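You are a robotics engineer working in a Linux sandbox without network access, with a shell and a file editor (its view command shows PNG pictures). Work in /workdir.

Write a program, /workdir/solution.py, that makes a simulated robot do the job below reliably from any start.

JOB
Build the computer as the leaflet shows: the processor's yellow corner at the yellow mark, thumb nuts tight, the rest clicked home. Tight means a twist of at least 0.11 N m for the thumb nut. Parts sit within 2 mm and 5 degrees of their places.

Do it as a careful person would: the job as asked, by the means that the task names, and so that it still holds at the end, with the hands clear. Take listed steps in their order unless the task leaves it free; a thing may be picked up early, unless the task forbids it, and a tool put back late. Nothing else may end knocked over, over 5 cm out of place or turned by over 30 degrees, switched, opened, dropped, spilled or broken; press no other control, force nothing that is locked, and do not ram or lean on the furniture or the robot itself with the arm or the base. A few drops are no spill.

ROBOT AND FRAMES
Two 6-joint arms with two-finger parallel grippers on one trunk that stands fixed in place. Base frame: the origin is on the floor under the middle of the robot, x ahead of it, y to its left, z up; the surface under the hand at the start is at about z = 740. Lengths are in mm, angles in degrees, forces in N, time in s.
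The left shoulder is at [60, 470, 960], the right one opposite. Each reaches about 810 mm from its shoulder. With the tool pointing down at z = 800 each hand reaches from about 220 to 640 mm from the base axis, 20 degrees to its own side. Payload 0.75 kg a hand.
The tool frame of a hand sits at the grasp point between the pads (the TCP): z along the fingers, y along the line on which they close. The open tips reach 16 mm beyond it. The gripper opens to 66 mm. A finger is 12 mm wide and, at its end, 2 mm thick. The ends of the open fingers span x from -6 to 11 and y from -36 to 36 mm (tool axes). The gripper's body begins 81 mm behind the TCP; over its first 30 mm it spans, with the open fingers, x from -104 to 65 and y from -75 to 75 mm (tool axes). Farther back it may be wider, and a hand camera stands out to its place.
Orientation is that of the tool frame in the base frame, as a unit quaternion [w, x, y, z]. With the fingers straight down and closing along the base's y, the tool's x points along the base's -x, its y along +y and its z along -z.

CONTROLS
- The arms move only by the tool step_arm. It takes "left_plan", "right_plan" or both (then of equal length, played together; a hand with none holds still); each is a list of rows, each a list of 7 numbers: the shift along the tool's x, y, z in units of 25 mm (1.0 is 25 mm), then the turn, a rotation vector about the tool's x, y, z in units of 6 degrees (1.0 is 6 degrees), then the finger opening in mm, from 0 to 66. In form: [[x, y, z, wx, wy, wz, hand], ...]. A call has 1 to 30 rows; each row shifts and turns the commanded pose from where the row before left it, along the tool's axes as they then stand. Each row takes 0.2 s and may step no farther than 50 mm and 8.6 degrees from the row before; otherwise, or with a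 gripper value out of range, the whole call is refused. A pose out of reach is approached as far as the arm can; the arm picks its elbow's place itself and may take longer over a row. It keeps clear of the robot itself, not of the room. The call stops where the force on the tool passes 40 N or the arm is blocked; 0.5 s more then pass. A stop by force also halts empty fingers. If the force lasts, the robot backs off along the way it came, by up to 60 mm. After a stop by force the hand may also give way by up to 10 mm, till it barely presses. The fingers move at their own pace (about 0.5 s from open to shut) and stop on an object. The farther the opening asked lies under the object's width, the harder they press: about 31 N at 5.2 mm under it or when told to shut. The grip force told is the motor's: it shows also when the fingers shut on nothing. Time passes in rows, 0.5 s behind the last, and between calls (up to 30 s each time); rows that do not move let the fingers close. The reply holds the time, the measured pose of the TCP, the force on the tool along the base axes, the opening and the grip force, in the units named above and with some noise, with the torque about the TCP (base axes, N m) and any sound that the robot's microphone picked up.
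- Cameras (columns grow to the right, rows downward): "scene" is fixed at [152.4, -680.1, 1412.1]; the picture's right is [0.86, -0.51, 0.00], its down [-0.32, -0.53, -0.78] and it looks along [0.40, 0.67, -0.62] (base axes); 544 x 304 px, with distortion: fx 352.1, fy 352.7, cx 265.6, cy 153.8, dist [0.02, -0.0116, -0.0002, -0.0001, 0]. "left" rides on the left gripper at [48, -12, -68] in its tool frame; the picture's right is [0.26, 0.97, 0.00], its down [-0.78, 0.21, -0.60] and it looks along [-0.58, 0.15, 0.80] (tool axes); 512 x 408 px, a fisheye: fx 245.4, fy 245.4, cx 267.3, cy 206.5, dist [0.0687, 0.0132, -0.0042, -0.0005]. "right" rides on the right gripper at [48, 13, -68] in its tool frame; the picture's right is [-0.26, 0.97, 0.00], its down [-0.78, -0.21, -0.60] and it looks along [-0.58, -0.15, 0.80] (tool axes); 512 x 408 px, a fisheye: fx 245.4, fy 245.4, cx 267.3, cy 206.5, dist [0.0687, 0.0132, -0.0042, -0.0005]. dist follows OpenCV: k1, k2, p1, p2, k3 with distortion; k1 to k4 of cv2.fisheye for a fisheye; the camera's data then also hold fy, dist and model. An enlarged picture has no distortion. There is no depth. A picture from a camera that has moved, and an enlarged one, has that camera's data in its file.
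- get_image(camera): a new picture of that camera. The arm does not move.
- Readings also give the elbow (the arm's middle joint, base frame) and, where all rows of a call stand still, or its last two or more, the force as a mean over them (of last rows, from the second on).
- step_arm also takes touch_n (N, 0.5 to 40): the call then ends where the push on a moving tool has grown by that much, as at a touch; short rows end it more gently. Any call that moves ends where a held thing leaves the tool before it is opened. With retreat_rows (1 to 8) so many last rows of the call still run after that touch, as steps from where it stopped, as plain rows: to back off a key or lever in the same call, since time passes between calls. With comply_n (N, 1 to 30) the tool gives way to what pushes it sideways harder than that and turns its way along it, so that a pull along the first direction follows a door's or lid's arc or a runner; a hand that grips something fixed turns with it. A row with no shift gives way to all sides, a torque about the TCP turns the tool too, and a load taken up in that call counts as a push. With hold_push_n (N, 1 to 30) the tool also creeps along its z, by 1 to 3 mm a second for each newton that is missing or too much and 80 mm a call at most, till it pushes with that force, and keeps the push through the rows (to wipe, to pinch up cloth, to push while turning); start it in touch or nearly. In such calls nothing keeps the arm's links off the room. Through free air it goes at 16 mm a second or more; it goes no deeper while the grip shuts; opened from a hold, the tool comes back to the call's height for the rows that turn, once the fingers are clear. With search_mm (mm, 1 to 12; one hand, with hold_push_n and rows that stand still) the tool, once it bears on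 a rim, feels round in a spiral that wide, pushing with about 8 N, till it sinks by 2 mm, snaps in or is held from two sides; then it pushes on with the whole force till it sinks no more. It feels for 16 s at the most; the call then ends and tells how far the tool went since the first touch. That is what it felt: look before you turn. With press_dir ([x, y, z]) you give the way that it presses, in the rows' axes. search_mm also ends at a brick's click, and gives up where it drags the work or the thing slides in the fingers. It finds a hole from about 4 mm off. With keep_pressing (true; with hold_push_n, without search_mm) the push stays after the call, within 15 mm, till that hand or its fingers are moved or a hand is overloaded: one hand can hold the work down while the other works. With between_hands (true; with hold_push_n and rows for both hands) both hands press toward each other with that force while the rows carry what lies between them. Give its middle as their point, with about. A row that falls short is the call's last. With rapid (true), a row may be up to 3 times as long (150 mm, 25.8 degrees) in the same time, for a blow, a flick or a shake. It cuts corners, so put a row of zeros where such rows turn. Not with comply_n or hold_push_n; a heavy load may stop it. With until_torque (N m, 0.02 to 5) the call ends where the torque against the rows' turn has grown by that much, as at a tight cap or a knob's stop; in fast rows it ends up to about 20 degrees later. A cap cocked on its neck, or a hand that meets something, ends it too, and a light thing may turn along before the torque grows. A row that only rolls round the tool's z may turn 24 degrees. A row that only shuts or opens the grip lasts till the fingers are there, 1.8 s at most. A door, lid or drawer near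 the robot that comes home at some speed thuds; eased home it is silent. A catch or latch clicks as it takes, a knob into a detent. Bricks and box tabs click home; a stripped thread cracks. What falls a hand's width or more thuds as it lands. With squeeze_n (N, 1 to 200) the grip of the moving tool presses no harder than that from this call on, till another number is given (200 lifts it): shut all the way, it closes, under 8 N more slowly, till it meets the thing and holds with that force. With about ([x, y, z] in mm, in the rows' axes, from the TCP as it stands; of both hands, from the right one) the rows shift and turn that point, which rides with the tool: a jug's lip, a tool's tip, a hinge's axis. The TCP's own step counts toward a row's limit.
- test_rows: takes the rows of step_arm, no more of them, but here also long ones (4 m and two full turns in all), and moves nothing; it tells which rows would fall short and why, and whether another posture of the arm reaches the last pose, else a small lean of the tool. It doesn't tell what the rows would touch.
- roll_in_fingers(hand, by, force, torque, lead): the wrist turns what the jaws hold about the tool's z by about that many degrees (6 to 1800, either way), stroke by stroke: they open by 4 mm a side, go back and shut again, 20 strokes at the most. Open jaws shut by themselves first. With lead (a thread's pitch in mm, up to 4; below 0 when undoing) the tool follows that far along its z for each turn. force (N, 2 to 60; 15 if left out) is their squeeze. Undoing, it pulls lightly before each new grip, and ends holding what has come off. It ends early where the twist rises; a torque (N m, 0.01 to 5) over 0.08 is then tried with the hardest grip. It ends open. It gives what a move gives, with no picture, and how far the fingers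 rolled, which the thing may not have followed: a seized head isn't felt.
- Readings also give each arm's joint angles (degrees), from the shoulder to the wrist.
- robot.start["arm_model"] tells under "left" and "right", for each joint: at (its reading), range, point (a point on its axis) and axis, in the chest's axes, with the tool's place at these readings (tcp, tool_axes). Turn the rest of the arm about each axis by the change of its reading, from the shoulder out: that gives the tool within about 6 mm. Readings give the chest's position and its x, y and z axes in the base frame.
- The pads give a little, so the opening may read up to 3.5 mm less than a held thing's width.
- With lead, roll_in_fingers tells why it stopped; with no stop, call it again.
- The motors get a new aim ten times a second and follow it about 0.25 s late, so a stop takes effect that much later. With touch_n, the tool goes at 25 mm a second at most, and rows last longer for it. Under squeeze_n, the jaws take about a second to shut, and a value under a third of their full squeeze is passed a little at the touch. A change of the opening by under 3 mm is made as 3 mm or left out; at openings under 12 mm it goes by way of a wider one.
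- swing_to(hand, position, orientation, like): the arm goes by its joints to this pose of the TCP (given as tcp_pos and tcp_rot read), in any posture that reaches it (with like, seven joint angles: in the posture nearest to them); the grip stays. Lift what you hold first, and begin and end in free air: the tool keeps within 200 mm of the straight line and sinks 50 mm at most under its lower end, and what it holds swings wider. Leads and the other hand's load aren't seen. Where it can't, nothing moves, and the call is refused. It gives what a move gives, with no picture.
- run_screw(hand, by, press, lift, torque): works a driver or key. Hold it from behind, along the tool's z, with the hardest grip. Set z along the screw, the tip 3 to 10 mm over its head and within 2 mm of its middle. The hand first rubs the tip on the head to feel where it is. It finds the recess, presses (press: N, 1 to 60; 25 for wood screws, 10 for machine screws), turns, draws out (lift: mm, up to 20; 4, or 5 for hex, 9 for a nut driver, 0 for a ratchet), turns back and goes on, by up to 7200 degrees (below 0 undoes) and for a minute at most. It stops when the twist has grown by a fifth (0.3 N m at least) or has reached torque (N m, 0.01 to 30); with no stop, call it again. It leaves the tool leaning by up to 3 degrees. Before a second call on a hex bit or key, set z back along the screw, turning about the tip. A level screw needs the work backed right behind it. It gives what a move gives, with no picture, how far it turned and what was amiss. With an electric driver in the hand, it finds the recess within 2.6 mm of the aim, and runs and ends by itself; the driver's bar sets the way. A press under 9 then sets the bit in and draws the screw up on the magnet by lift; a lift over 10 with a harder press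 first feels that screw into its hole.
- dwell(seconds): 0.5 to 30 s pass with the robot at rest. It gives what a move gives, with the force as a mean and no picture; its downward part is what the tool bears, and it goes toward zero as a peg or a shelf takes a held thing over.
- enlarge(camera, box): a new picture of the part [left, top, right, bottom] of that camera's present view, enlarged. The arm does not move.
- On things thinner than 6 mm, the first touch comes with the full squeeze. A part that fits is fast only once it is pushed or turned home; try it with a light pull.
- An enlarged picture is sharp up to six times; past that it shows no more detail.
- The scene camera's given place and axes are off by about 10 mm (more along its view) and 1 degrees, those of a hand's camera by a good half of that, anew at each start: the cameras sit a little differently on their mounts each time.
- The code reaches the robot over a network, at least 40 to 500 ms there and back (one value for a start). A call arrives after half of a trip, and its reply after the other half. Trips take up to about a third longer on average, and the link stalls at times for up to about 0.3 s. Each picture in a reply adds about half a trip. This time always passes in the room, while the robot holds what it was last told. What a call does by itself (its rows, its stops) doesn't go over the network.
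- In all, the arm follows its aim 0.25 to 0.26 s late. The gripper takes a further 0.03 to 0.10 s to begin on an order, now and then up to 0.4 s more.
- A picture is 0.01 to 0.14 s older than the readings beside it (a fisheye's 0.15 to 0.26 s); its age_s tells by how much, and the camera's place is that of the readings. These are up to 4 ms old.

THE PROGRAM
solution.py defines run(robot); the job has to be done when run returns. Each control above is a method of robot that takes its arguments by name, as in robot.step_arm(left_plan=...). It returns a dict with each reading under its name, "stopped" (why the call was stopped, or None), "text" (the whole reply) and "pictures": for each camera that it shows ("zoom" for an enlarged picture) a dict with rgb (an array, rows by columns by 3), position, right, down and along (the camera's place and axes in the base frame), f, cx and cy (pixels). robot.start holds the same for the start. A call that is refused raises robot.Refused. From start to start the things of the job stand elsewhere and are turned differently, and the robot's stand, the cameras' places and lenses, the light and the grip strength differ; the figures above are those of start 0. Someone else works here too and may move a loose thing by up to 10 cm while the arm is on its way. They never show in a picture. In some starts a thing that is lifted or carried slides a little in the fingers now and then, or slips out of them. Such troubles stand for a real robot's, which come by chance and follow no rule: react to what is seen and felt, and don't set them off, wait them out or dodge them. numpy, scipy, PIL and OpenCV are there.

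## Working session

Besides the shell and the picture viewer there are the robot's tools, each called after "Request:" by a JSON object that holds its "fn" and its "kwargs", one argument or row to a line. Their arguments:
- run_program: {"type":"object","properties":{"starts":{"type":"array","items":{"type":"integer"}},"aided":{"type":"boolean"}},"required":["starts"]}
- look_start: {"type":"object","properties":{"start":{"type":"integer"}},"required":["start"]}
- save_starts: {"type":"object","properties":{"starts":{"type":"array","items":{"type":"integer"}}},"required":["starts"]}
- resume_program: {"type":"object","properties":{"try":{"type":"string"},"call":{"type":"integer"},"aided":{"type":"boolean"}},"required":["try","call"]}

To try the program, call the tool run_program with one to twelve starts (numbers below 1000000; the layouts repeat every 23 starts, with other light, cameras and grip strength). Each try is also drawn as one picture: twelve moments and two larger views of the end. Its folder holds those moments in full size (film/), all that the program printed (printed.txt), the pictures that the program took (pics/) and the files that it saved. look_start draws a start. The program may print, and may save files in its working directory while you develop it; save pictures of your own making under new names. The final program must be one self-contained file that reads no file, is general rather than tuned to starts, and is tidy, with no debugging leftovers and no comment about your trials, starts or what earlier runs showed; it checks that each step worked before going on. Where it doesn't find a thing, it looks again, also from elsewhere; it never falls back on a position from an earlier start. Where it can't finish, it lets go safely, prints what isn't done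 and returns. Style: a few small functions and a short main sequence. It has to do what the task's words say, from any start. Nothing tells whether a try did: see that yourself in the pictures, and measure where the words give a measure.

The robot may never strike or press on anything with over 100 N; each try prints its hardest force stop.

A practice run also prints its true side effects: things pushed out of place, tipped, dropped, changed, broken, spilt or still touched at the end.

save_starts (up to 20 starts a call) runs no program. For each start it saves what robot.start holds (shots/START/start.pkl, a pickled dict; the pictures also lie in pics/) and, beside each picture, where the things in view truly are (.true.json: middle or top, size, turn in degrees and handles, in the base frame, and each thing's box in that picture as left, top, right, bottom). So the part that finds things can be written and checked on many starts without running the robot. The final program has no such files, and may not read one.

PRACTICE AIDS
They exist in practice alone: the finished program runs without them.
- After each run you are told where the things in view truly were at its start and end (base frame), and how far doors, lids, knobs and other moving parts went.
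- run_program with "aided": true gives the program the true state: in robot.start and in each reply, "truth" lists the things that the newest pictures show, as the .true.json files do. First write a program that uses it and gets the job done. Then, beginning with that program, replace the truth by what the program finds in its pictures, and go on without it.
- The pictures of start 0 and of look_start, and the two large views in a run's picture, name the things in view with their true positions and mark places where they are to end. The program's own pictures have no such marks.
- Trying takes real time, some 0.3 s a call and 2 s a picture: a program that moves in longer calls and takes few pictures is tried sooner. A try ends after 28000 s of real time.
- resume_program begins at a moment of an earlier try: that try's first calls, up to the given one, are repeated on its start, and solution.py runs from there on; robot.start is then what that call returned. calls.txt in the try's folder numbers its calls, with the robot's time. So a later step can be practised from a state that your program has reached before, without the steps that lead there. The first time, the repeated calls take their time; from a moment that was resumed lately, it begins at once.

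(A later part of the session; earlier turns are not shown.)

```bash
cd /workdir/dev/src; cat e_arm.py f_scene.py
```

```text
# ---------------------------------------------------------------- arm control

KIT_AT = np.array([500.0, -20, 748])
STIFFNESS = np.array([1050, 3800, 4500, 700, 1200, 400])
EYES = {'left': twist([47.7, -12.2, -68.2, -31.1, -24.05, 72.35]), 'right': twist([47.7, 12.7, -68.3, -25.72, -33.42, 100.78])}
OPEN = 66
# The errors of an arm's readings: joint offsets, flex of shoulder and elbow, place of the base, play in the joints.
OFFSET, FLEX, BASE, PLAY = slice(0, 6), slice(6, 8), slice(8, 11), slice(11, 17)
PLAY_SIZE = np.array([0.08, 0.08, 0.08, 0.15, 0.15, 0.15])
HAND_BALLS = np.array([(0, 0, -196, 38), (0, 0, -150, 49), (-85, 0, -114, 38), (54, 0, -86, 22),
                       *[(0, s * y, z, r) for s in (1, -1) for y, z, r in ((46, -88, 44), (31, -47, 42), (30, 0, 27))]])
PLATFORM, PEDESTAL = np.array([162, 823]), np.array([90, 903])
CLOUD = np.vstack([np.zeros(3), np.random.default_rng(0).normal(size=(2000, 3))])
RADII = np.r_[np.full(7, 50), np.full(7, 42), HAND_BALLS[:, 3]]


class Trouble(Exception):
    """A step did not go as it should."""


class Refusal(Trouble):
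    """The robot would not make a move."""


class Slip(Trouble):
    """What the fingers grip has slid in them."""


class Arm:
    """One arm: its readings, the joint angles it is told, and what pictures have taught about its errors."""

    def __init__(self, robot, side):
        self.robot, self.side, self.eye = robot, side, EYES[side]
        self.errors = np.r_[np.zeros(8), -KIT_AT, np.zeros(6)]
        self.doubt = np.diag(np.r_[1.5, 1.2, 1.5, 2.5, 2.5, 2.5, 1, 1, 15, 15, 1, PLAY_SIZE] ** 2)
        self.edges = np.zeros((2, 6))
        self.opening, self.held, self.grasp, self.clicked, self.located = OPEN, None, None, False, False
        self.way_out, self.mishaps = Z, []
        self.q = None
        self.read(robot.start)
        self.aim = self.q + self.slack(self.q).mean(0)
        self.sample = robot.start['pictures'][side]

    def read(self, reply):
        side = self.side
        w, *v = reply[side + '_tcp_rot']
        q = np.delete(reply[side + '_joint angles'], 2) * SIGNS[side]
        self.refine(q, frame(reply[side + '_tcp_pos'], Rotation.from_quat([*v, w]).as_matrix()))
        self.force, self.moment = np.array(reply[side + '_force']), np.array(reply[side + '_moment'])
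        self.width = reply[side + '_grip_width']

    def refine(self, q, tool):
        """Take in joint readings, sharpened by the finer reading of the tool's pose."""
        J = jacobian(self.side, q)
        q = q + np.linalg.solve(J.T @ J + 2 * np.eye(6), J.T @ gap(tool, forward(self.side, q)))
        if self.q is not None:
            keep = np.ones(17)
            keep[PLAY] = np.exp(-np.abs(q - self.q) / 6 - 0.05)
            self.errors, self.doubt = self.errors * keep, self.doubt * np.outer(keep, keep)
            self.doubt[PLAY, PLAY] += np.diag((1 - keep[PLAY] ** 2) * PLAY_SIZE ** 2)
        self.q = q

    def levers(self, q):
        """The lever (m) that a weight at the tool has on each joint."""
        return -np.degrees(jacobian(self.side, q)[2]) / 1000

    def joint_errors(self, q):
        """The matrix that turns the errors into angles at the joints."""
        M = np.zeros((6, 17))
        M[:, OFFSET] = M[:, PLAY] = np.eye(6)
        M[1:3, FLEX] = np.diag(self.levers(q)[1:3] - [0.5, 0.3])
        return M

    def true(self, q):
        return shifted(forward(self.side, q + self.joint_errors(q) @ self.errors), self.errors[BASE])

    @property
    def tool(self):
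        return self.true(self.q)

    @property
    def shoulder(self):
        return SHOULDER[self.side] + self.errors[BASE]

    def solve(self, T, near=None):
        """The joint readings at which the tool truly stands at T."""
        q = inverse(self.side, shifted(T, -self.errors[BASE]), near)
        return q - self.joint_errors(q) @ self.errors

    def margin(self, T):
        """How many degrees the tightest joint has to spare at one or many poses; nearness to the robot counts too."""
        T = shifted(T, -self.errors[BASE])
        q = bent_down(self.side, T)
        stretched, q = q[..., 2] < LOWEST[2], q - self.errors[OFFSET]
        spare = np.minimum(np.minimum(q - LOWEST, HIGHEST - q).min(-1), q[..., 4] - 8)
        return np.where(stretched, -99.0, np.minimum(spare, self.clearance(T) / 2.5 - 5))

    def clearance(self, T):
        """The room between the hand, at poses in the base frame, and the robot's platform or the arm's pedestal."""
        balls = HAND_BALLS[:, :3] @ T[..., :3, :3].swapaxes(-1, -2) + T[..., None, :3, 3]
        out = np.linalg.norm(balls[..., :2] - SHOULDER[self.side][:2], axis=-1)
        beyond = np.array([balls[..., ::2] - PLATFORM, np.stack([out, balls[..., 2]], -1) - PEDESTAL])
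        return (np.linalg.norm(np.maximum(beyond, 0), axis=-1) - HAND_BALLS[:, 3]).min((0, -1))

    def dread(self, T):
        """A price on one or many poses that are like those at which this hand has met with trouble."""
        return sum(1.2 * np.exp(-((T[..., :3, 3] - at[:3, 3]) ** 2).sum(-1) / 60 ** 2
                                - (3 - (T[..., :3, :3] * at[:3, :3]).sum((-1, -2))) / 0.12) for at in self.mishaps)

    def sensitivity(self, lever=(0, 0, 0)):
        """How the errors shift and turn the tool, or a point that lies so far from it."""
        H = jacobian(self.side, self.q) @ self.joint_errors(self.q)
        H[:3] += np.cross(np.radians(H[3:].T), lever).T
        H[:3, BASE] = np.eye(3)
        return H

    def learn(self, tool, doubt):
        """Kalman update from a sighting of the tool's true pose."""
        H = self.sensitivity()
        gain = self.doubt @ H.T @ np.linalg.inv(H @ self.doubt @ H.T + doubt)
        self.errors = self.errors + gain @ gap(tool, self.tool)
        self.doubt = self.doubt - gain @ H @ self.doubt

    def bodies(self, q=None):
        tool = self.tool if q is None else self.true(q)
        return [Body(shape, tool @ frame(Y * s * self.width / 2)) for shape, s in zip(FINGERS, (1, -1))] + [Body(PALM, tool)]

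    def balls(self, q):
        """The middles of the balls that cover the arm."""
        frames = chain(self.side, q + self.joint_errors(q) @ self.errors)
        shoulder, elbow, wrist = (frames[k][:3, 3] for k in (0, 2, 3))
        return np.vstack([np.linspace(shoulder, elbow, 7), np.linspace(elbow, wrist, 7),
                          apply(frames[-1], HAND_BALLS[:, :3])]) + self.errors[BASE]

    def slack(self, q):
        """How far the command must lead each joint to move it down and up its scale, against weight and friction."""
        lever = self.levers(q)
        sag = -lever * [0, 2.35, 1.4, 3.5, 3, 0]
        if self.held:
            sag = sag + self.bear(apply(inv(self.grasp.pose), self.held.shape.middle), self.held.kind.weight * Z, q)
        friction = np.array([0.25, 0.21 + abs(lever[1]), 0.35, 0.15, 0.17, 0.3])
        return np.array([sag - friction, sag + friction]) + self.edges

    def call(self, control, **arguments):
        """Work a control, and take in the readings, the sound of a catch, and the loss of a held part."""
        try:
            reply = getattr(self.robot, control)(**arguments)
        except self.robot.Refused as refusal:
            raise Refusal('the %s arm refused: %s' % (self.side, refusal))
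        self.read(reply)
        for line in reply['text'].splitlines():
            if line.startswith('heard') and ('snap' in line or 'pop' in line):
                self.clicked = line.rfind('snap') > line.rfind('pop')
        if reply['stopped'] or 'out of reach' in reply['text']:
            self.aim = self.q + self.slack(self.q).mean(0)
        if self.held and self.width < 0.6 * self.grasp.width - 2:
            part, self.held = self.held, None
            part.pose = part.rested
            raise Trouble('the %s slipped out of the fingers' % part.kind.name)
        if self.held:
            self.held.pose = self.tool @ inv(self.grasp.pose)
        if reply['stopped']:
            raise (Slip if 'left the tool' in reply['stopped'] else Trouble)('the %s arm %s' % (self.side, reply['stopped']))

    def swing(self, aim):
        T = forward(self.side, aim)
        *v, w = Rotation.from_matrix(T[:3, :3]).as_quat()
        self.call('swing_to', hand=self.side, position=T[:3, 3].tolist(), orientation=[w, *v],
                  like=np.insert(aim * SIGNS[self.side], 2, 0).tolist())
        self.aim, self.edges = aim, 0.6 * self.edges

    def regain(self):
        """Make the command what it is thought to be, where the arm stands; close to the robot that may be refused."""
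        with suppress(Refusal):
            self.swing(self.q + self.slack(self.q).mean(0))

    def send(self, aims, **options):
        """Play commanded joint angles as rows."""
        rows, last = [], self.aim
        for aim in aims:
            aim = np.clip(aim, LOWEST - [4, 3, 8, 9, 4, 4], HIGHEST + [4, 0.9, 6, 9, 5, 4])
            d = gap(forward(self.side, aim), forward(self.side, last))
            count = int(max(np.linalg.norm(d[:3]) / 42, np.linalg.norm(d[3:]) / 7.5, np.abs(aim - last).max() / 12)) + 1
            steps = np.linspace(last, aim, count + 1)
            for a, b in zip(steps, steps[1:]):
                d = untwist(inv(forward(self.side, a)) @ forward(self.side, b))
                rows.append((b, [*(d / [25, 25, 25, 6, 6, 6]).round(6).tolist(), float(self.opening)]))
            last = aim
        for start in range(0, len(rows), 30):
            some = rows[start:start + 30]
            self.aim = some[-1][0]
            self.call('step_arm', **{self.side + '_plan': [row for _, row in some]}, **options)

    def follow(self, path, free=True, opening=None, **options):
        """Move through joint readings, leading each joint by its slack; in free air, learn that slack."""
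        lead, last, aims, heading_ = self.aim - self.q, self.q, [], np.zeros(6)
        if opening is not None:
            self.opening, aims = opening, [self.aim]
        for q in path:
            lead = np.clip(lead + 10 * (q - last), *self.slack(q))
            heading_ = np.clip(heading_ + q - last, -0.3, 0.3)
            aims.append(q + lead)
            last = q
        before = self.q
        self.send(aims, **options)
        if free:
            self.learn_slack(heading_ * (np.abs(self.q - before) > 0.15))

    def learn_slack(self, moved):
        beyond = self.aim - self.q - self.slack(self.q)
        at_edge = [(moved < -0.1) | (beyond[0] < 0), (moved > 0.1) | (beyond[1] > 0)]
        self.edges = np.clip(self.edges + 0.35 * beyond * at_edge, -0.8, 0.8)
        self.edges[:, 3:] = self.edges[:, 3:].mean(0)

    def line(self, start, goal, pace):
        """Joint readings along a straight line, `pace` mm apart and closer toward the end."""
        d = gap(goal, start)
        count = int(max(np.linalg.norm(d[:3]), 4 * np.linalg.norm(d[3:])) / pace) + 1
        shares = np.r_[np.arange(1, count) / count, 1 - 0.4 / count, 1 - 0.12 / count, 1]
        path = [self.q]
        for share in shares:
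            path.append(self.solve(between(start, goal, share), path[-1]))
        return path[1:]

    def move(self, goal, pace=10, free=True):
        self.follow(self.line(self.tool, goal, pace), free)

    def nudge(self, goal, point, free=True):
        """Bring a point of the tool to its goal by a pure shift of the command, which leaves the wrist calm."""
        tool, J = self.tool, jacobian(self.side, self.q)
        J[:3] += np.cross(np.radians(J[3:].T), tool[:3, :3] @ point).T
        miss = np.r_[apply(goal, point) - apply(tool, point), gap(goal, tool)[3:]]
        band, per_mm = self.slack(self.q), np.linalg.inv(jacobian(self.side, self.aim))[:, :3]
        shift, before = np.zeros(3), self.q
        for size in (5, 2, 0.7, 0.25):
            shifts = shift + size * CLOUD
            lead = np.clip(self.aim - self.q, *band) + shifts @ per_mm.T
            left = miss - (lead - np.clip(lead, *band)) @ J.T
            shift = shifts[(((left / [0.3, 0.3, 1, 1, 1, 1]) ** 2).sum(1) + (shifts ** 2).sum(1) / 150).argmin()]
        self.send([inverse(self.side, shifted(forward(self.side, self.aim), shift), self.aim)])
        if free:
            self.learn_slack(self.q - before)

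    def miss(self, goal, point):
        return apply(goal, point) - apply(self.tool, point)

    def settle(self, goal, point=PINCH, within=(0.6, 1.5, 0.9), tries=6):
        """Correct the tool until a point of it is close enough to its goal: sideways, in height and in angle."""
        for _ in range(tries):
            miss, askew = self.miss(goal, point), np.abs(gap(goal, self.tool)[3:]).max()
            if askew > within[2] or miss[2] > within[1] or np.linalg.norm(miss) > 5:
                self.follow([self.solve(goal, self.q)] * 2)
            elif np.hypot(*miss[:2]) > within[0] or miss[2] < -within[1]:
                self.nudge(goal, point)
            else:
                return True
        return False

    def lower(self, goal, point, entry):
        """Creep straight down to a pose, or until something bears the tool; tells the height that is left.

        The last of the way before the height `entry` is only taken when the point is well in line.
        """
        stuck = waited = 0
        while stuck < 3 and self.miss(goal, point)[2] < -0.4:
            *aside, height = -self.miss(goal, point)
            wait = entry + 0.5 < height < entry + 3 and np.hypot(*aside) > 0.7 and waited < 3
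            step = 0.2 if wait else min(2.5, max(1.6, height - entry - 2.2)) if height > entry else 2.5
            self.nudge(shifted(goal, max(height - step, -0.8) * Z), point, free=height - step > entry + 0.5)
            waited += wait
            stuck = stuck + 1 if not wait and height + self.miss(goal, point)[2] < 0.4 else 0
        return -self.miss(goal, point)[2]

    def grip(self, opening, squeeze=200):
        self.opening = float(np.clip(opening, 0, OPEN))
        self.send([self.aim], squeeze_n=squeeze)

    def bear(self, point, force, q):
        """The lead of each joint that makes a point of the tool push with a force."""
        lever = self.true(q)[:3, :3] @ point
        J = jacobian(self.side, q)
        return (np.degrees(J[:3]).T @ force + J[3:].T @ np.cross(lever, force)) / STIFFNESS

    def press(self, point, force, rows=4):
        """Push a point of the tool with a force from where it stands, and wait for it to give."""
        sag = self.slack(self.q)
        lead = self.bear(point, force, self.q)
        lead = lead + sag.mean(0) + np.clip(lead, *(sag - sag.mean(0)))
        self.send(list(np.linspace(self.aim, self.q + lead, rows + 1)[1:]) + [self.q + lead])

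    def relax(self, point):
        """Ease a push off without pulling."""
        self.press(point, -2.5 * Z, 3)


# ---------------------------------------------------------------- the scene as the robot knows it

FLOOR = np.diag([0.02, 0.02, 0.02, 0.004, 0.004, 0.004])
ADRIFT = np.diag([2, 2, 1, 0.3, 0.3, 0.6]) ** 2


class Scene:
    """The bench, the parts and both arms, kept in line with the hand cameras' pictures."""

    def __init__(self, robot):
        self.robot = robot
        self.bench, self.leaflet = Body(BENCH, frame()), Body(LEAFLET, frame())
        self.parts = [Part(kind, home) for kind in KINDS.values() for home in kind.homes]
        self.arms = [Arm(robot, side) for side in SHOULDER]

    def other(self, arm):
        return self.arms[arm is self.arms[0]]

    def holder(self, part):
        return next((arm for arm in self.arms if arm.held is part), None)

    def named(self, name):
        return [part for part in self.parts if part.kind.name == name]

    def hands(self):
        return [body for arm in self.arms for body in arm.bodies()]

    def things(self):
        return [self.bench, self.leaflet] + [part for part in self.parts if part.seen]

    def marks(self, without=()):
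        return [self.bench] + [part for part in self.parts if part.sure and part not in without]

    def pictures(self, arm, point=None, radius=None):
        """The whole view of a hand's camera at rest, and an enlarged one of a ball round a point."""
        arm.call('dwell', seconds=0.5)
        wide, found = Shot(arm.sample, arm.tool @ arm.eye), []
        if point is not None and wide.inside(wide.project(point), 20):
            half = np.clip(wide.f[0] * max(radius, 45) / np.linalg.norm(point - wide.pose[:3, 3]), 40, 130)
            middle = np.clip(wide.project(point), half, wide.size - half)
            reply = self.robot.enlarge(camera=arm.side, box=[int(v) for v in (*(middle - half), *(middle + half))])
            found = [reply['pictures']['zoom']]
        found.insert(0, self.robot.get_image(camera=arm.side)['pictures'][arm.side])
        return [Shot(picture, wide.pose) for picture in found]

    def locate(self, arm, shots, marks=None, search=True):
        """Find the camera among the things whose places are sure, and learn the arm's errors from that."""
        marks = marks or self.marks()
        others = self.hands() + [body for body in self.things() if body not in marks]
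        for widen in (1.3, 3) if search else (1.3,):
            H, tool = arm.sensitivity(), arm.tool
            spread = widen * np.linalg.cholesky(H @ arm.doubt @ H.T + np.diag([1, 1, 1, 0.1, 0.1, 0.1]))
            fit = Fit(shots, marks, others, frame(tool[:3, 3]), spread, search)
            found = fit.score > 0.45 and fit.count > 60
            if found:
                arm.learn(inv(fit.move) @ tool, 4 * fit.doubt + FLOOR)
                break
        for shot in shots:
            shot.pose, shot.hands = arm.tool @ arm.eye, self.hands()
        if arm.held:
            arm.held.pose = arm.tool @ inv(arm.grasp.pose)
        return found

    def look(self, arm, point=None, radius=45, without=(), host=None):
        """Take a whole picture and an enlarged one; with a `host`, the camera's place is found by the build alone."""
        shots, marks = self.pictures(arm, point, radius), self.marks(without)
        arm.located = bool(host) and self.locate(arm, shots[:1], self.build())
        if not arm.located:
            self.locate(arm, shots[:1], marks)
        if len(shots) > 1:
            shots[1].pose = shots[0].pose
            arm.located |= self.locate(arm, shots, [host] if host else marks, search=False) and bool(host)
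        return shots

    def build(self):
        return [part for part in self.parts if part.fitted]

    def goal(self, seat):
        return self.named(seat.host)[0].pose @ seat.at

    def track_build(self, arm, spread):
        """The plate slides on the mat when it is pushed: follow it with all that is on it."""
        build, shots = self.build(), self.pictures(arm)
        self.locate(arm, shots, self.marks(build))
        others = self.hands() + [body for body in self.things() if body not in build]
        base, H = frame(build[0].middle), arm.sensitivity(build[0].middle - arm.tool[:3, 3])
        slide = np.diag(spread * np.array([1, 1, 0, 0, 0, 0.4])) ** 2
        doubt = slide + 2 * H @ arm.doubt @ H.T + 3 * FLOOR
        fit = Fit(shots, build, others, base, np.linalg.cholesky(doubt))
        move = base @ twist(slide @ np.linalg.solve(doubt + 4 * fit.doubt, fit.change)) @ inv(base)
        for part in build if fit.score > 0.5 and fit.good else ():
            part.pose = move @ part.pose
        say('build', fit.score, fit.change, untwist(build[0].pose)); snap('build', shots)
        return fit.score > 0.5 and fit.good

    def calibrate_eye(self, arm, shots):
        """Find where the camera sits on its hand from the outline of the open fingers."""
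        for spread in ([5, 5, 6, 0.4, 0.4, 0.4], [3, 3, 4, 0.3, 0.3, 0.3]):
            for shot in shots:
                shot.pose = arm.tool @ arm.eye
            fit = Fit(shots, arm.bodies()[:2], [], shots[0].pose, spread)
            arm.eye = inv(arm.tool) @ inv(fit.move) @ shots[0].pose

    def find_kit(self, shots):
        """Shift the kit under the first pictures until its colours match them."""
        xs, ys = np.meshgrid(np.arange(-200, 200, 14.0), np.arange(-440, 440, 14.0))
        eye = np.array([0, 0, 5000.0])
        rays = unit(np.c_[xs.ravel(), ys.ravel(), np.zeros(xs.size)] - eye)
        depth, _, _, colour = cast([self.bench] + self.parts, eye, rays)
        points, model = eye + rays * depth[:, None], hue(colour)
        shifts = np.array([(x, y, 0) for x in range(-120, 121, 10) for y in range(-180, 181, 10)], float)
        total = np.zeros(len(shifts))
        for shot in shots:
            pixels = shot.project(points + shifts[:, None])
            seen = lookup(cv2.GaussianBlur(shot.rgb, (0, 0), 4), pixels)
            w = (shot.inside(pixels) & (seen.max(-1) > 55))[..., None]
            a, b = (w * (v - (w * v).sum(1, keepdims=True) / (1 + w.sum(1, keepdims=True))) for v in (hue(seen), model))
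            total += (a * b).sum((1, 2)) / np.sqrt(((a * a).sum((1, 2)) + 3) * ((b * b).sum((1, 2)) + 3))
        for arm in self.arms:
            arm.errors[BASE] -= shifts[total.argmax()]

    def fit(self, part, shots, spread, at=None, price=0.02):
        others = self.hands() + [body for body in self.things() if body is not part]
        return Fit(shots, [part], others, frame(part.middle if at is None else at), spread, price=price)

    def measure(self, part, shots, prior, at=None, loose=0):
        """Correct a part's pose from one camera's shots, which tell its distance poorly.

        `prior` is the covariance of its error about a point, `loose` the camera's; returns the fit and what is left of the first.
        """
        base = frame(part.middle if at is None else at)
        fit = self.fit(part, shots, 1.5 * np.linalg.cholesky(prior + loose), base[:3, 3])
        if not fit.good:
            return fit, prior
        sight = np.r_[unit(part.middle - shots[0].pose[:3, 3]), 0, 0, 0]
        gain = prior @ np.linalg.inv(prior + loose + 4 * fit.doubt + 3 * FLOOR + 6 * np.outer(sight, sight))
        part.pose = base @ twist(gain @ fit.change) @ inv(base) @ part.pose
        return fit, prior - gain @ prior

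    def catch_slide(self, arm, shots, usual):
        """Follow a held part that has sunk or swung in the fingers, if that explains the shots clearly better."""
        part, tool = arm.held, arm.tool
        pinch, closing = apply(tool, PINCH), tool[:3, 1]
        sink, swing = np.r_[Z - closing * closing[2], 0, 0, 0], np.r_[0, 0, 0, closing]
        best, least = None, self.fit(part, shots, 1.5 * np.linalg.cholesky(usual), pinch).score
        for mm, degrees in ((9, 4), (3, 14)):
            spread = np.linalg.cholesky(2 * usual + mm ** 2 * np.outer(sink, sink) + degrees ** 2 * np.outer(swing, swing))
            fit = self.fit(part, shots, spread, pinch, price=0.008)
            if fit.good and fit.score > (best.score if best else least + 0.08):
                best = fit
        if best:
            part.pose = best.move @ part.pose
        say('slide', least, best and (best.score, best.change))

    def measure_held(self, arm, own, watched=()):
        """Measure how a part sits in the fingers, from the hand's own shots and maybe those of the other hand."""
        part, tool = arm.held, arm.tool
        pinch, axes = apply(tool, PINCH), np.kron(np.eye(2), tool[:3, :3]) * [1.5, 0.6, 1.5, 0.8, 2, 0.8]
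        arm.grasp.square()
        part.pose, doubt, good = tool @ inv(arm.grasp.pose), axes @ axes.T, False
        self.catch_slide(arm, [*own, *watched], doubt)
        loose = ADRIFT * (bool(watched) and not arm.located)
        if watched:
            fit, doubt = self.measure(part, watched, doubt + loose, pinch)
            good = fit.good
            snap('held %.2f' % fit.score, watched)
        fit, _ = self.measure(part, own, doubt, pinch, loose)
        snap('held %.2f' % fit.score, own)
        arm.grasp.pose = inv(part.pose) @ tool
        return good or fit.good
```

```bash
cd /workdir/dev/src; cat f_search.py; cat a_geom.py; cat ../h.py
```

```text
# ---------------------------------------------------------------- finding loose parts by their colours

RESTS = rot(np.array([0 * X, 0 * X, 90 * X, -90 * X, 90 * Y, -90 * Y, 180 * X]))
TUMBLES, GROUND = Rotation.create_group('O').as_matrix(), Shape(BENCH.solids[:2])
CELL, CORNER, TABLE = 3, np.array([-222, -450]), np.array([(-214, -414), (176, 414)])
ABSENT = -0.15


def likeness(seen, meant):
    """How much tones look like those that are meant, from 0 to 1; hue matters most, then its depth, least the shade."""
    shade = (seen - meant).mean(-1, keepdims=True)
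    off, tint = seen - meant - shade, meant - meant.mean(-1, keepdims=True)
    depth, along = np.linalg.norm(tint, axis=-1), (off * unit(tint)).sum(-1)
    across = (off ** 2).sum(-1) - along ** 2
    return np.nan_to_num(np.exp(-(along / (0.16 + 0.4 * depth)) ** 2 - across / (0.16 + 0.2 * depth) ** 2 - shade[..., 0] ** 2))


class Evidence:
    """How much more each spot of a shot looks like each colour of a kind of part than like the known things."""

    def __init__(self, shot, kind, things):
        self.shot, self.kind, self.step = shot, kind, 3
        rgb = cv2.blur(shot.rgb, (3, 3))[1::3, 1::3].astype(np.float32)
        pixels = np.dstack(np.indices(rgb.shape[:2])[::-1]) * 3.0 + 1
        depth, index, _, colour = cast(things + shot.hands, shot.pose[:3, 3], shot.rays(pixels.reshape(-1, 2)))
        self.depth, colour = np.where(shot.inside(pixels), depth.reshape(rgb.shape[:2]), 0), colour.reshape(rgb.shape)
        plain = (index.reshape(rgb.shape[:2]) < len(things)) & (colour.max(-1) > 60) & (self.depth > 0)
        tones = tone(rgb * (np.median(colour[plain] / (rgb[plain] + 1), axis=0) if plain.sum() > 300 else 1))
        colour[np.isnan(colour[..., 0])] = WOOD
        usual = np.max([likeness(tones, np.roll(tone(colour), d, (0, 1))) for d in ((0, 0), (0, 1), (1, 0), (0, -1), (-1, 0))], 0)
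        like = np.array([likeness(tones, tone(c)) for c in kind.palette])
        self.maps = 0.7 * like + 0.3 * like.max(0) - np.maximum(usual, 0.3)

    def spots(self, points):
        """Row and column of some points, and whether they are in plain view."""
        pixels = self.shot.project(points)
        column, row = np.moveaxis(np.clip(pixels // 3, 0, np.array(self.depth.shape[::-1]) - 1).astype(int), -1, 0)
        far = np.linalg.norm(points - self.shot.pose[:3, 3], axis=-1)
        return row, column, self.shot.inside(pixels) & (far < self.depth[row, column] + 8)

    def weigh(self, poses):
        """For each pose: the evidence under the part's outline, and that outline's area, as shares of its surface."""
        points, normals, colours = self.kind.dots
        eyes = np.einsum('nji,nj->ni', poses[:, :3, :3], self.shot.pose[:3, 3] - poses[:, :3, 3])
        facing = np.maximum((unit(eyes[:, None] - points) * normals).sum(-1), 0) / len(points)
        row, column, seen = self.spots(points @ poses[:, :3, :3].swapaxes(1, 2) + poses[:, None, :3, 3])
        return np.array([(facing * seen * self.maps[colours, row, column]).sum(1), (facing * seen).sum(1)])


def presence(views, pose):
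    """The mean evidence for a part at a pose: clearly above zero if it is there."""
    evidence, area = sum((view.weigh(pose[None])[:, 0] for view in views), np.zeros(2))
    return evidence / (area + 0.03)


def relief(things):
    """The height of the known things over a grid."""
    grid = np.moveaxis(np.indices((140, 301)), 0, -1) * CELL + CORNER
    eye = np.array([0, 0, 9000.0])
    rays = unit(np.c_[grid.reshape(-1, 2), np.zeros(grid.size // 2)] - eye)
    height = np.nan_to_num(eye[2] + rays[:, 2] * cast(things, eye, rays)[0], neginf=-8)
    return np.dstack([grid, height.reshape(grid.shape[:2])])


def rested(kind, ground, places, turns):
    """Poses with the part's middle over some places, let down till they touch; and how far each stands off the ground."""
    points = (kind.hull - kind.shape.middle) @ turns.swapaxes(1, 2)
    cells = np.clip(((points[..., :2] + places[:, None] - CORNER) / CELL).round(), 0, np.array(ground.shape[:2]) - 1).astype(int)
    above = points[..., 2] - ground[cells[..., 0], cells[..., 1], 2]
    poses = np.tile(np.eye(4), (len(turns), 1, 1))
    poses[:, :3, :3], poses[:, :3, 3] = turns, np.c_[places, -above.min(1)] - turns @ kind.shape.middle
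    return poses, above.mean(1) - above.min(1)


def blobs(views, kind, ground):
    """The places where the shots agree best that there is something of a part's colours."""
    total = np.zeros(ground.shape[:2], np.float32)
    for view, height in product(views, (0.5, 1)):
        row, column, seen = view.spots(ground + height * min(kind.shape.middle * 2 - 2 * kind.shape.low.min(0)) * Z)
        total += seen * np.maximum(view.maps.max(0)[row, column], -0.15)
    total = cv2.GaussianBlur(total, (0, 0), kind.shape.radius / 4 / CELL)
    total *= ((ground[..., :2] > TABLE[0]) & (ground[..., :2] < TABLE[1])).all(-1)
    peaks = (total == cv2.dilate(total, np.ones((9, 9)))) & (total > max(0.03, 0.3 * total.max()))
    return ground[peaks][np.argsort(-total[peaks])[:4], :2]


def search(views, kind, ground, place):
    """The resting pose near a place that explains the shots best."""
    rng, count = np.random.default_rng(0), 1500
    places = place + rng.normal(size=(count, 2)) * kind.shape.radius / 4
    turns = rot(np.outer(rng.uniform(0, 360, count), Z)) @ RESTS[rng.integers(len(RESTS), size=count)]
    for size in (1, 1, 0.6, 0.4, 0.25, 0.15, 0):
        places = np.clip(places, *TABLE)
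        poses, height = rested(kind, ground, places, turns)
        evidence, area = sum(view.weigh(poses) for view in views)
        score = evidence - area.mean() * (0.012 * height - 0.01 * turns[:, 2, 2])
        best = np.argsort(-score)[:30 if size > 0.5 else 8]
        parents = np.r_[best, rng.choice(best, 300)]
        scatter = size * rng.normal(size=(len(parents), 5)) * (np.arange(len(parents)) >= len(best))[:, None]
        places, turns = places[parents] + 3 * scatter[:, :2], rot(scatter[:, 2:] * [7, 7, 10]) @ turns[parents]
    return score[best[0]], poses[best[0]]


def spot(scene, part, shots, anywhere=True):
    """Look for a part in some shots, first where it is thought to be; tells whether it shows."""
    things = [thing for thing in scene.things() if thing is not part]
    views = [Evidence(shot, part.kind, things) for shot in shots]
    say('spot', part.kind.name, part.seen and presence(views, part.pose))
    if part.seen and presence(views, part.pose) > ABSENT:
        return True
    part.sure = False
    if anywhere:
        ground = relief(things)
        found = [search(views, part.kind, ground, place) for place in blobs(views, part.kind, ground)]
        pose = max(found, key=lambda option: option[0])[1] if found else part.pose
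        if found and presence(views, pose) > 0.02:
            part.pose, part.seen = pose, True
            part.level()
            say('found', presence(views, pose), part.middle, part.pose[:3, 2])
            return True
    return False


def trace(scene, part, shots):
    """Lay a roughly placed part's edges onto the shots, and keep it above the ground."""
    for spread in ([4, 4, 4, 8, 8, 8], [1.5, 1.5, 1.5, 3, 3, 3]):
        fit = scene.fit(part, shots, np.array(spread) * np.repeat([1, min(1, 45 / part.shape.radius)], 3), price=0.004)
        part.pose = fit.move @ part.pose if fit.good else part.pose
        part.pose = shifted(part.pose, max(0, -GROUND.distance(apply(part.pose, part.kind.hull)).min()) * Z)
    part.level()
    return fit


def reconsider(scene, part, shots):
    """Try a part in its place the other ways up and round, and keep the way that explains the shots best."""
    kind, things = part.kind, [thing for thing in scene.things() if thing is not part]
    views = [Evidence(shot, kind, things) for shot in shots]
    poses, _ = rested(kind, relief(things), np.tile(part.middle[:2], (len(TUMBLES), 1)), part.pose[:3, :3] @ TUMBLES)
    options = [part.pose]
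    for pose in poses[np.argsort(-sum(view.weigh(poses) for view in views)[0])]:
        if len(options) < 6 and all(np.abs(kind.alike(pose) - known)[:, :3, :3].max((1, 2)).min() > 0.5 for known in options):
            options.append(pose)
    scores = []
    for k, part.pose in enumerate(options):
        scores.append(trace(scene, part, shots).score + presence(views, part.pose) + 0.04 * (k == 0) + 0.03 * part.pose[2, 2])
        options[k] = part.pose
    say('reconsider', np.array(scores), np.array([pose[2, 2] for pose in options]))
    part.pose = options[np.argmax(scores)]
from contextlib import suppress
from itertools import permutations, product

import cv2
import numpy as np
from scipy.spatial import ConvexHull, cKDTree
from scipy.spatial.transform import Rotation


# ---------------------------------------------------------------- geometry

X, Y, Z = np.eye(3)


def unit(v):
    v = np.asarray(v, float)
    return v / np.maximum(np.linalg.norm(v, axis=-1, keepdims=True), 1e-9)


def rot(v):
    """Rotation matrix of a rotation vector in degrees."""
    return Rotation.from_rotvec(np.radians(v)).as_matrix()


def rotvec(R):
    return np.degrees(Rotation.from_matrix(R[:3, :3]).as_rotvec())


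def frame(p=(0, 0, 0), R=None):
    T = np.eye(4)
    T[:3, 3] = p
    if R is not None:
        T[:3, :3] = R
    return T


def inv(T):
    return frame(-T[:3, :3].T @ T[:3, 3], T[:3, :3].T)


def apply(T, points):
    return np.asarray(points, float) @ T[:3, :3].T + T[:3, 3]


def twist(d):
    """Pose from a shift (mm) and a rotation vector (degrees)."""
    return frame(d[:3], rot(d[3:]))


def untwist(T):
    return np.r_[T[:3, 3], rotvec(T)]


def turned(T, v, about):
    """T turned by the rotation vector v (world axes) about a world point."""
    return frame(about, rot(v)) @ frame(-np.asarray(about, float)) @ T


def shifted(T, v):
    return frame(v) @ T


def angle(a, b):
    return np.degrees(np.arccos(np.clip(unit(a) @ unit(b), -1, 1)))


def heading(v):
    return np.degrees(np.arctan2(v[1], v[0]))


def wrap(a):
    return (a + 180) % 360 - 180


# ---------------------------------------------------------------- solid models

class Solid:
    """A convex solid with a colour; `side` is the colour of its upright faces."""

    def __init__(self, points, colour, side=None, weight=1.0):
        self.points = np.asarray(points, float)
        self.colour, self.weight = colour, weight
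        self.side = colour if side is None else side
        hull = ConvexHull(self.points)
        self.planes, face = np.unique(hull.equations.round(4) + 0.0, axis=0, return_inverse=True)
        face = face.ravel()
        self.edges = [(*np.delete(tri, k), face[i], face[j])
                      for i, tri in enumerate(hull.simplices)
                      for k, j in enumerate(hull.neighbors[i]) if j > i and face[i] != face[j]]


def prism(outline, z0, z1, colour, **more):
    return Solid([(x, y, z) for x, y in outline for z in (z0, z1)], colour, **more)


def box(x0, x1, y0, y1, z0, z1, colour, **more):
    return prism([(x0, y0), (x1, y0), (x1, y1), (x0, y1)], z0, z1, colour, **more)


def block(x, y, dx, dy, z0, z1, colour, **more):
    return box(x - dx / 2, x + dx / 2, y - dy / 2, y + dy / 2, z0, z1, colour, **more)


def disc(x, y, r, z0, z1, colour, sides=16, turn=0, **more):
    a = np.radians(turn + np.arange(sides) * 360 / sides)
    r = r * (1.012 if sides == 16 else 1)
    return prism(np.c_[x + r * np.cos(a), y + r * np.sin(a)], z0, z1, colour, **more)


class Shape:
    """Solids joined to one rigid model, with sample points along their edges."""

    def __init__(self, solids, spacing=1.0):
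        self.solids = solids
        count = max(len(s.planes) for s in solids)
        self.planes = np.array([s.planes[np.arange(count) % len(s.planes)] for s in solids], np.float32)
        self.low = np.array([s.points.min(0) for s in solids])
        self.high = np.array([s.points.max(0) for s in solids])
        self.centres = (self.low + self.high) / 2
        self.radii = np.linalg.norm(self.high - self.low, axis=1) / 2
        self.colours = np.array([[s.side, s.colour] for s in solids], float)
        rows = []
        for k, s in enumerate(solids):
            for a, b, f, g in s.edges if s.weight else ():
                a, b = s.points[a], s.points[b]
                length = np.linalg.norm(b - a)
                if length > 0.4:
                    n = max(1, int(length / max(spacing, length / 150)))
                    rest = np.r_[(b - a) / length, s.planes[f, :3], s.planes[g, :3], length / n, s.weight, k]
                    rows.append(np.c_[a + np.outer((np.arange(n) + 0.5) / n, b - a), np.tile(rest, (n, 1))])
        self.samples = np.vstack(rows) if rows else np.zeros((0, 15))
        self.middle = (self.low.min(0) + self.high.max(0)) / 2
        self.radius = np.linalg.norm(self.high.max(0) - self.middle)

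    def cast(self, origin, rays):
        """Depth, solid and face normal of the first hit of each ray that hits."""
        to = self.centres - origin
        ray, solid = np.nonzero((rays @ to.T) > np.sqrt(np.maximum((to ** 2).sum(1) - self.radii ** 2, 0))
                                - 1e9 * ((to ** 2).sum(1) < self.radii ** 2))
        step = 1 / np.where(np.abs(rays) < 1e-9, 1e-9, rays)[ray]
        t0, t1 = (self.low[solid] - origin) * step, (self.high[solid] - origin) * step
        near = np.minimum(t0, t1).max(1) <= np.maximum(t0, t1).min(1)
        ray, solid = ray[near], solid[near]
        height = (self.planes[..., :3] @ origin + self.planes[..., 3])[solid]
        slope = np.einsum('nfk,nk->nf', self.planes[solid, :, :3], rays[ray].astype(np.float32))
        t = -height / np.where(np.abs(slope) < 1e-9, 1e-9, slope)
        entry = np.where(slope <= -1e-9, t, -np.inf)
        depth, face = entry.max(1, initial=-np.inf), entry.argmax(1) if len(ray) else ray
        hit = (depth <= np.where(slope > -1e-9, t, np.inf).min(1, initial=np.inf)) & (depth > 0)
        order = np.flatnonzero(hit)[np.argsort(-depth[hit])]
        return ray[order], depth[order], solid[order], self.planes[solid[order], face[order], :3]

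    def skin(self, spacing):
        """Points spread over the surface, corners included."""
        points = []
        for s in self.solids:
            for corners in s.points[ConvexHull(s.points).simplices]:
                n = int(np.linalg.norm(corners - corners[[1, 2, 0]], axis=1).max() / spacing * 1.5) + 1
                points += [np.array([i, j, n - i - j]) @ corners / n for i in range(n + 1) for j in range(n + 1 - i)]
        points = np.array(points)
        points = points[np.unique((points / spacing).round(), axis=0, return_index=True)[1]]
        return np.vstack([points] + [s.points for s in self.solids if len(s.points) <= 8])

    def dots(self, count):
        """The shape's colours, and random points of its surface with their normals and the numbers of their colours."""
        hulls = [ConvexHull(s.points) for s in self.solids]
        corners = np.vstack([hull.points[hull.simplices] for hull in hulls])
        normals = np.vstack([hull.equations[:, :3] for hull in hulls])
        solid = np.concatenate([[k] * len(hull.simplices) for k, hull in enumerate(hulls)])
        area = np.linalg.norm(np.cross(corners[:, 1] - corners[:, 0], corners[:, 2] - corners[:, 0]), axis=1)
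        rng = np.random.default_rng(0)
        face = np.searchsorted(np.cumsum(area), (np.arange(2 * count) + 0.5) * area.sum() / (2 * count))
        points = np.einsum('nk,nkj->nj', rng.dirichlet([1, 1, 1], len(face)), corners[face])
        bare = np.flatnonzero(np.min([self.distance(points + d * normals[face]) for d in (0.06, 2.2)], 0) > 0.03)
        bare = bare[np.unique(np.linspace(0, len(bare) - 1, count).astype(int))]
        face = face[bare]
        palette, number = np.unique(self.colours[solid[face], (normals[face, 2] > 0.7).astype(int)], axis=0, return_inverse=True)
        return 0.85 * palette, points[bare], normals[face], number.ravel()

    def distance(self, points, within=30):
        """Roughly how far each point lies outside the shape."""
        found = np.full(len(points), float(within))
        close = np.flatnonzero(((points > self.low.min(0) - within) & (points < self.high.max(0) + within)).all(1))
        outside = np.maximum(np.maximum(self.low - points[close, None], points[close, None] - self.high), 0)
        boxed = np.linalg.norm(outside, axis=2)
        point, solid = np.nonzero(boxed < within)
        planes = self.planes[solid]
        faced = (np.einsum('nfk,nk->nf', planes[..., :3], points[close[point]]) + planes[..., 3]).max(1, initial=-99)
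        np.minimum.at(found, close[point], np.where(faced > 0, np.maximum(faced, boxed[point, solid]), faced))
        return found


class Body:
    """A shape at a pose in the world."""

    def __init__(self, shape, pose):
        self.shape, self.pose = shape, pose

    def distance(self, points):
        return self.shape.distance(apply(inv(self.pose), points))


def cast(bodies, origin, rays):
    """Depth, body index, normal and shaded colour of what each ray meets first."""
    n = len(rays)
    depth, index, normal, colour = np.full(n, np.inf), np.full(n, -1), np.zeros((n, 3)), np.full((n, 3), np.nan)
    for k, body in enumerate(bodies):
        back = inv(body.pose)
        ray, t, solid, face = body.shape.cast(apply(back, origin), rays @ back[:3, :3].T)
        first = t < depth[ray]
        ray, solid, face = ray[first], solid[first], face[first]
        depth[ray], index[ray], normal[ray] = t[first], k, face @ body.pose[:3, :3].T
        colour[ray] = body.shape.colours[solid, (face[:, 2] > 0.7).astype(int)]
    return depth, index, normal, colour * (0.65 + 0.35 * np.clip(normal[:, 2:], -0.5, 1))




# ======== development harness
import pickle, base64, traceback, time, zlib
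np.set_printoptions(precision=2,suppress=True,linewidth=200)
class Counted:
    def __init__(s, robot, n): s._r=robot; s.n=n; s.start=robot.start; s.Refused=robot.Refused; s.last=robot.start; s.t=0; s.truth={}
    def __getattr__(s,k):
        f=getattr(s._r,k)
        def g(**a):
            if k!='test_rows': s.n+=1
            if time.time()-T0>WALL: raise RuntimeError('wall limit')
            r=f(**a)
            if 'time_s' in r: s.last=r; s.t=r['time_s']
            extra=[l for l in r['text'].split('\n') if l.strip() and not l.startswith(('left_','right_','time_s','chest','left joints allow','right joints allow'))]
            if extra and k not in ('get_image','enlarge'): SAY.append('   #%d %s: '%(s.n,k)+' | '.join(extra)[:260])
            if 'truth' in r: s.truth=r['truth']
            return r
        return g
def get_state(scene):
    ix={id(p):i for i,p in enumerate(scene.parts)}
    arms=[dict({k:v for k,v in vars(a).items() if k not in ('robot','held','grasp','sample')},sample=dict(a.sample,rgb=np.zeros(a.sample['rgb'].shape[:2]+(0,))),held=ix.get(id(a.held)),grasp=dict(vars(a.grasp)) if a.grasp else None) for a in scene.arms]
    parts=[{k:v for k,v in vars(p).items() if k not in ('shape','kind')} for p in scene.parts]
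    rest={k:v for k,v in vars(scene).items() if k not in ('robot','arms','parts','bench','leaflet')}
    return pickle.dumps((arms,parts,rest))
def set_state(blob,robot=None):
    arms,parts,rest=pickle.loads(blob)
    scene=Scene.__new__(Scene); scene.robot=robot; vars(scene).update(rest)
    scene.bench, scene.leaflet = Body(BENCH, frame()), Body(LEAFLET, frame())
    scene.parts=[Part(kind, home) for kind in KINDS.values() for home in kind.homes]
    for p,d in zip(scene.parts,parts): vars(p).update(d)
    scene.arms=[]
    for d in arms:
        a=Arm.__new__(Arm); vars(a).update(d); a.robot=robot
        a.held=None if d['held'] is None else scene.parts[d['held']]
        if d['grasp']: a.grasp=Grasp.__new__(Grasp); vars(a.grasp).update(d['grasp'])
        scene.arms.append(a)
    return scene
LOG=[]; CK={}; G={}
def snap(label,shots=()):
    sc=G['scene']
    LOG.append((sc.robot.n,label,[({k:v for k,v in vars(s).items() if k not in ('slopes','rgb','hands')},cv2.imencode('.jpg',s.rgb,[1,96])[1]) for s in shots],get_state(sc)))
SAY=[]
def say(*a):
    r=G['scene'].robot; SAY.append(' '.join(map(str,['[%d %.0fs]'%(r.n,r.t),*[round(float(x),2) if isinstance(x,(float,np.floating)) else x for x in a]])))
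def checkpoint(name):
    sc=G['scene']
    sc.arms[0].call('dwell',seconds=0.5)
    CK[name]=(sc.robot.n,get_state(sc)); say('checkpoint',name)
def run(robot):
    try:
        if RESUME:
            n,blob=pickle.loads(zlib.decompress(base64.b64decode(RESUME)))
            r=Counted(robot,n); G['scene']=set_state(blob,r)
        else:
            r=Counted(robot,0); G['scene']=Scene(r)
        experiment(G['scene'])
    except Exception: SAY.append(traceback.format_exc(limit=-6)); print(traceback.format_exc(limit=-1)[-200:])
    finally:
        say('end'); open('say.txt','w').write('\n'.join(SAY)+'\n'); pickle.dump(LOG,open('log.pkl','wb')); pickle.dump(CK,open('ck.pkl','wb'))
```

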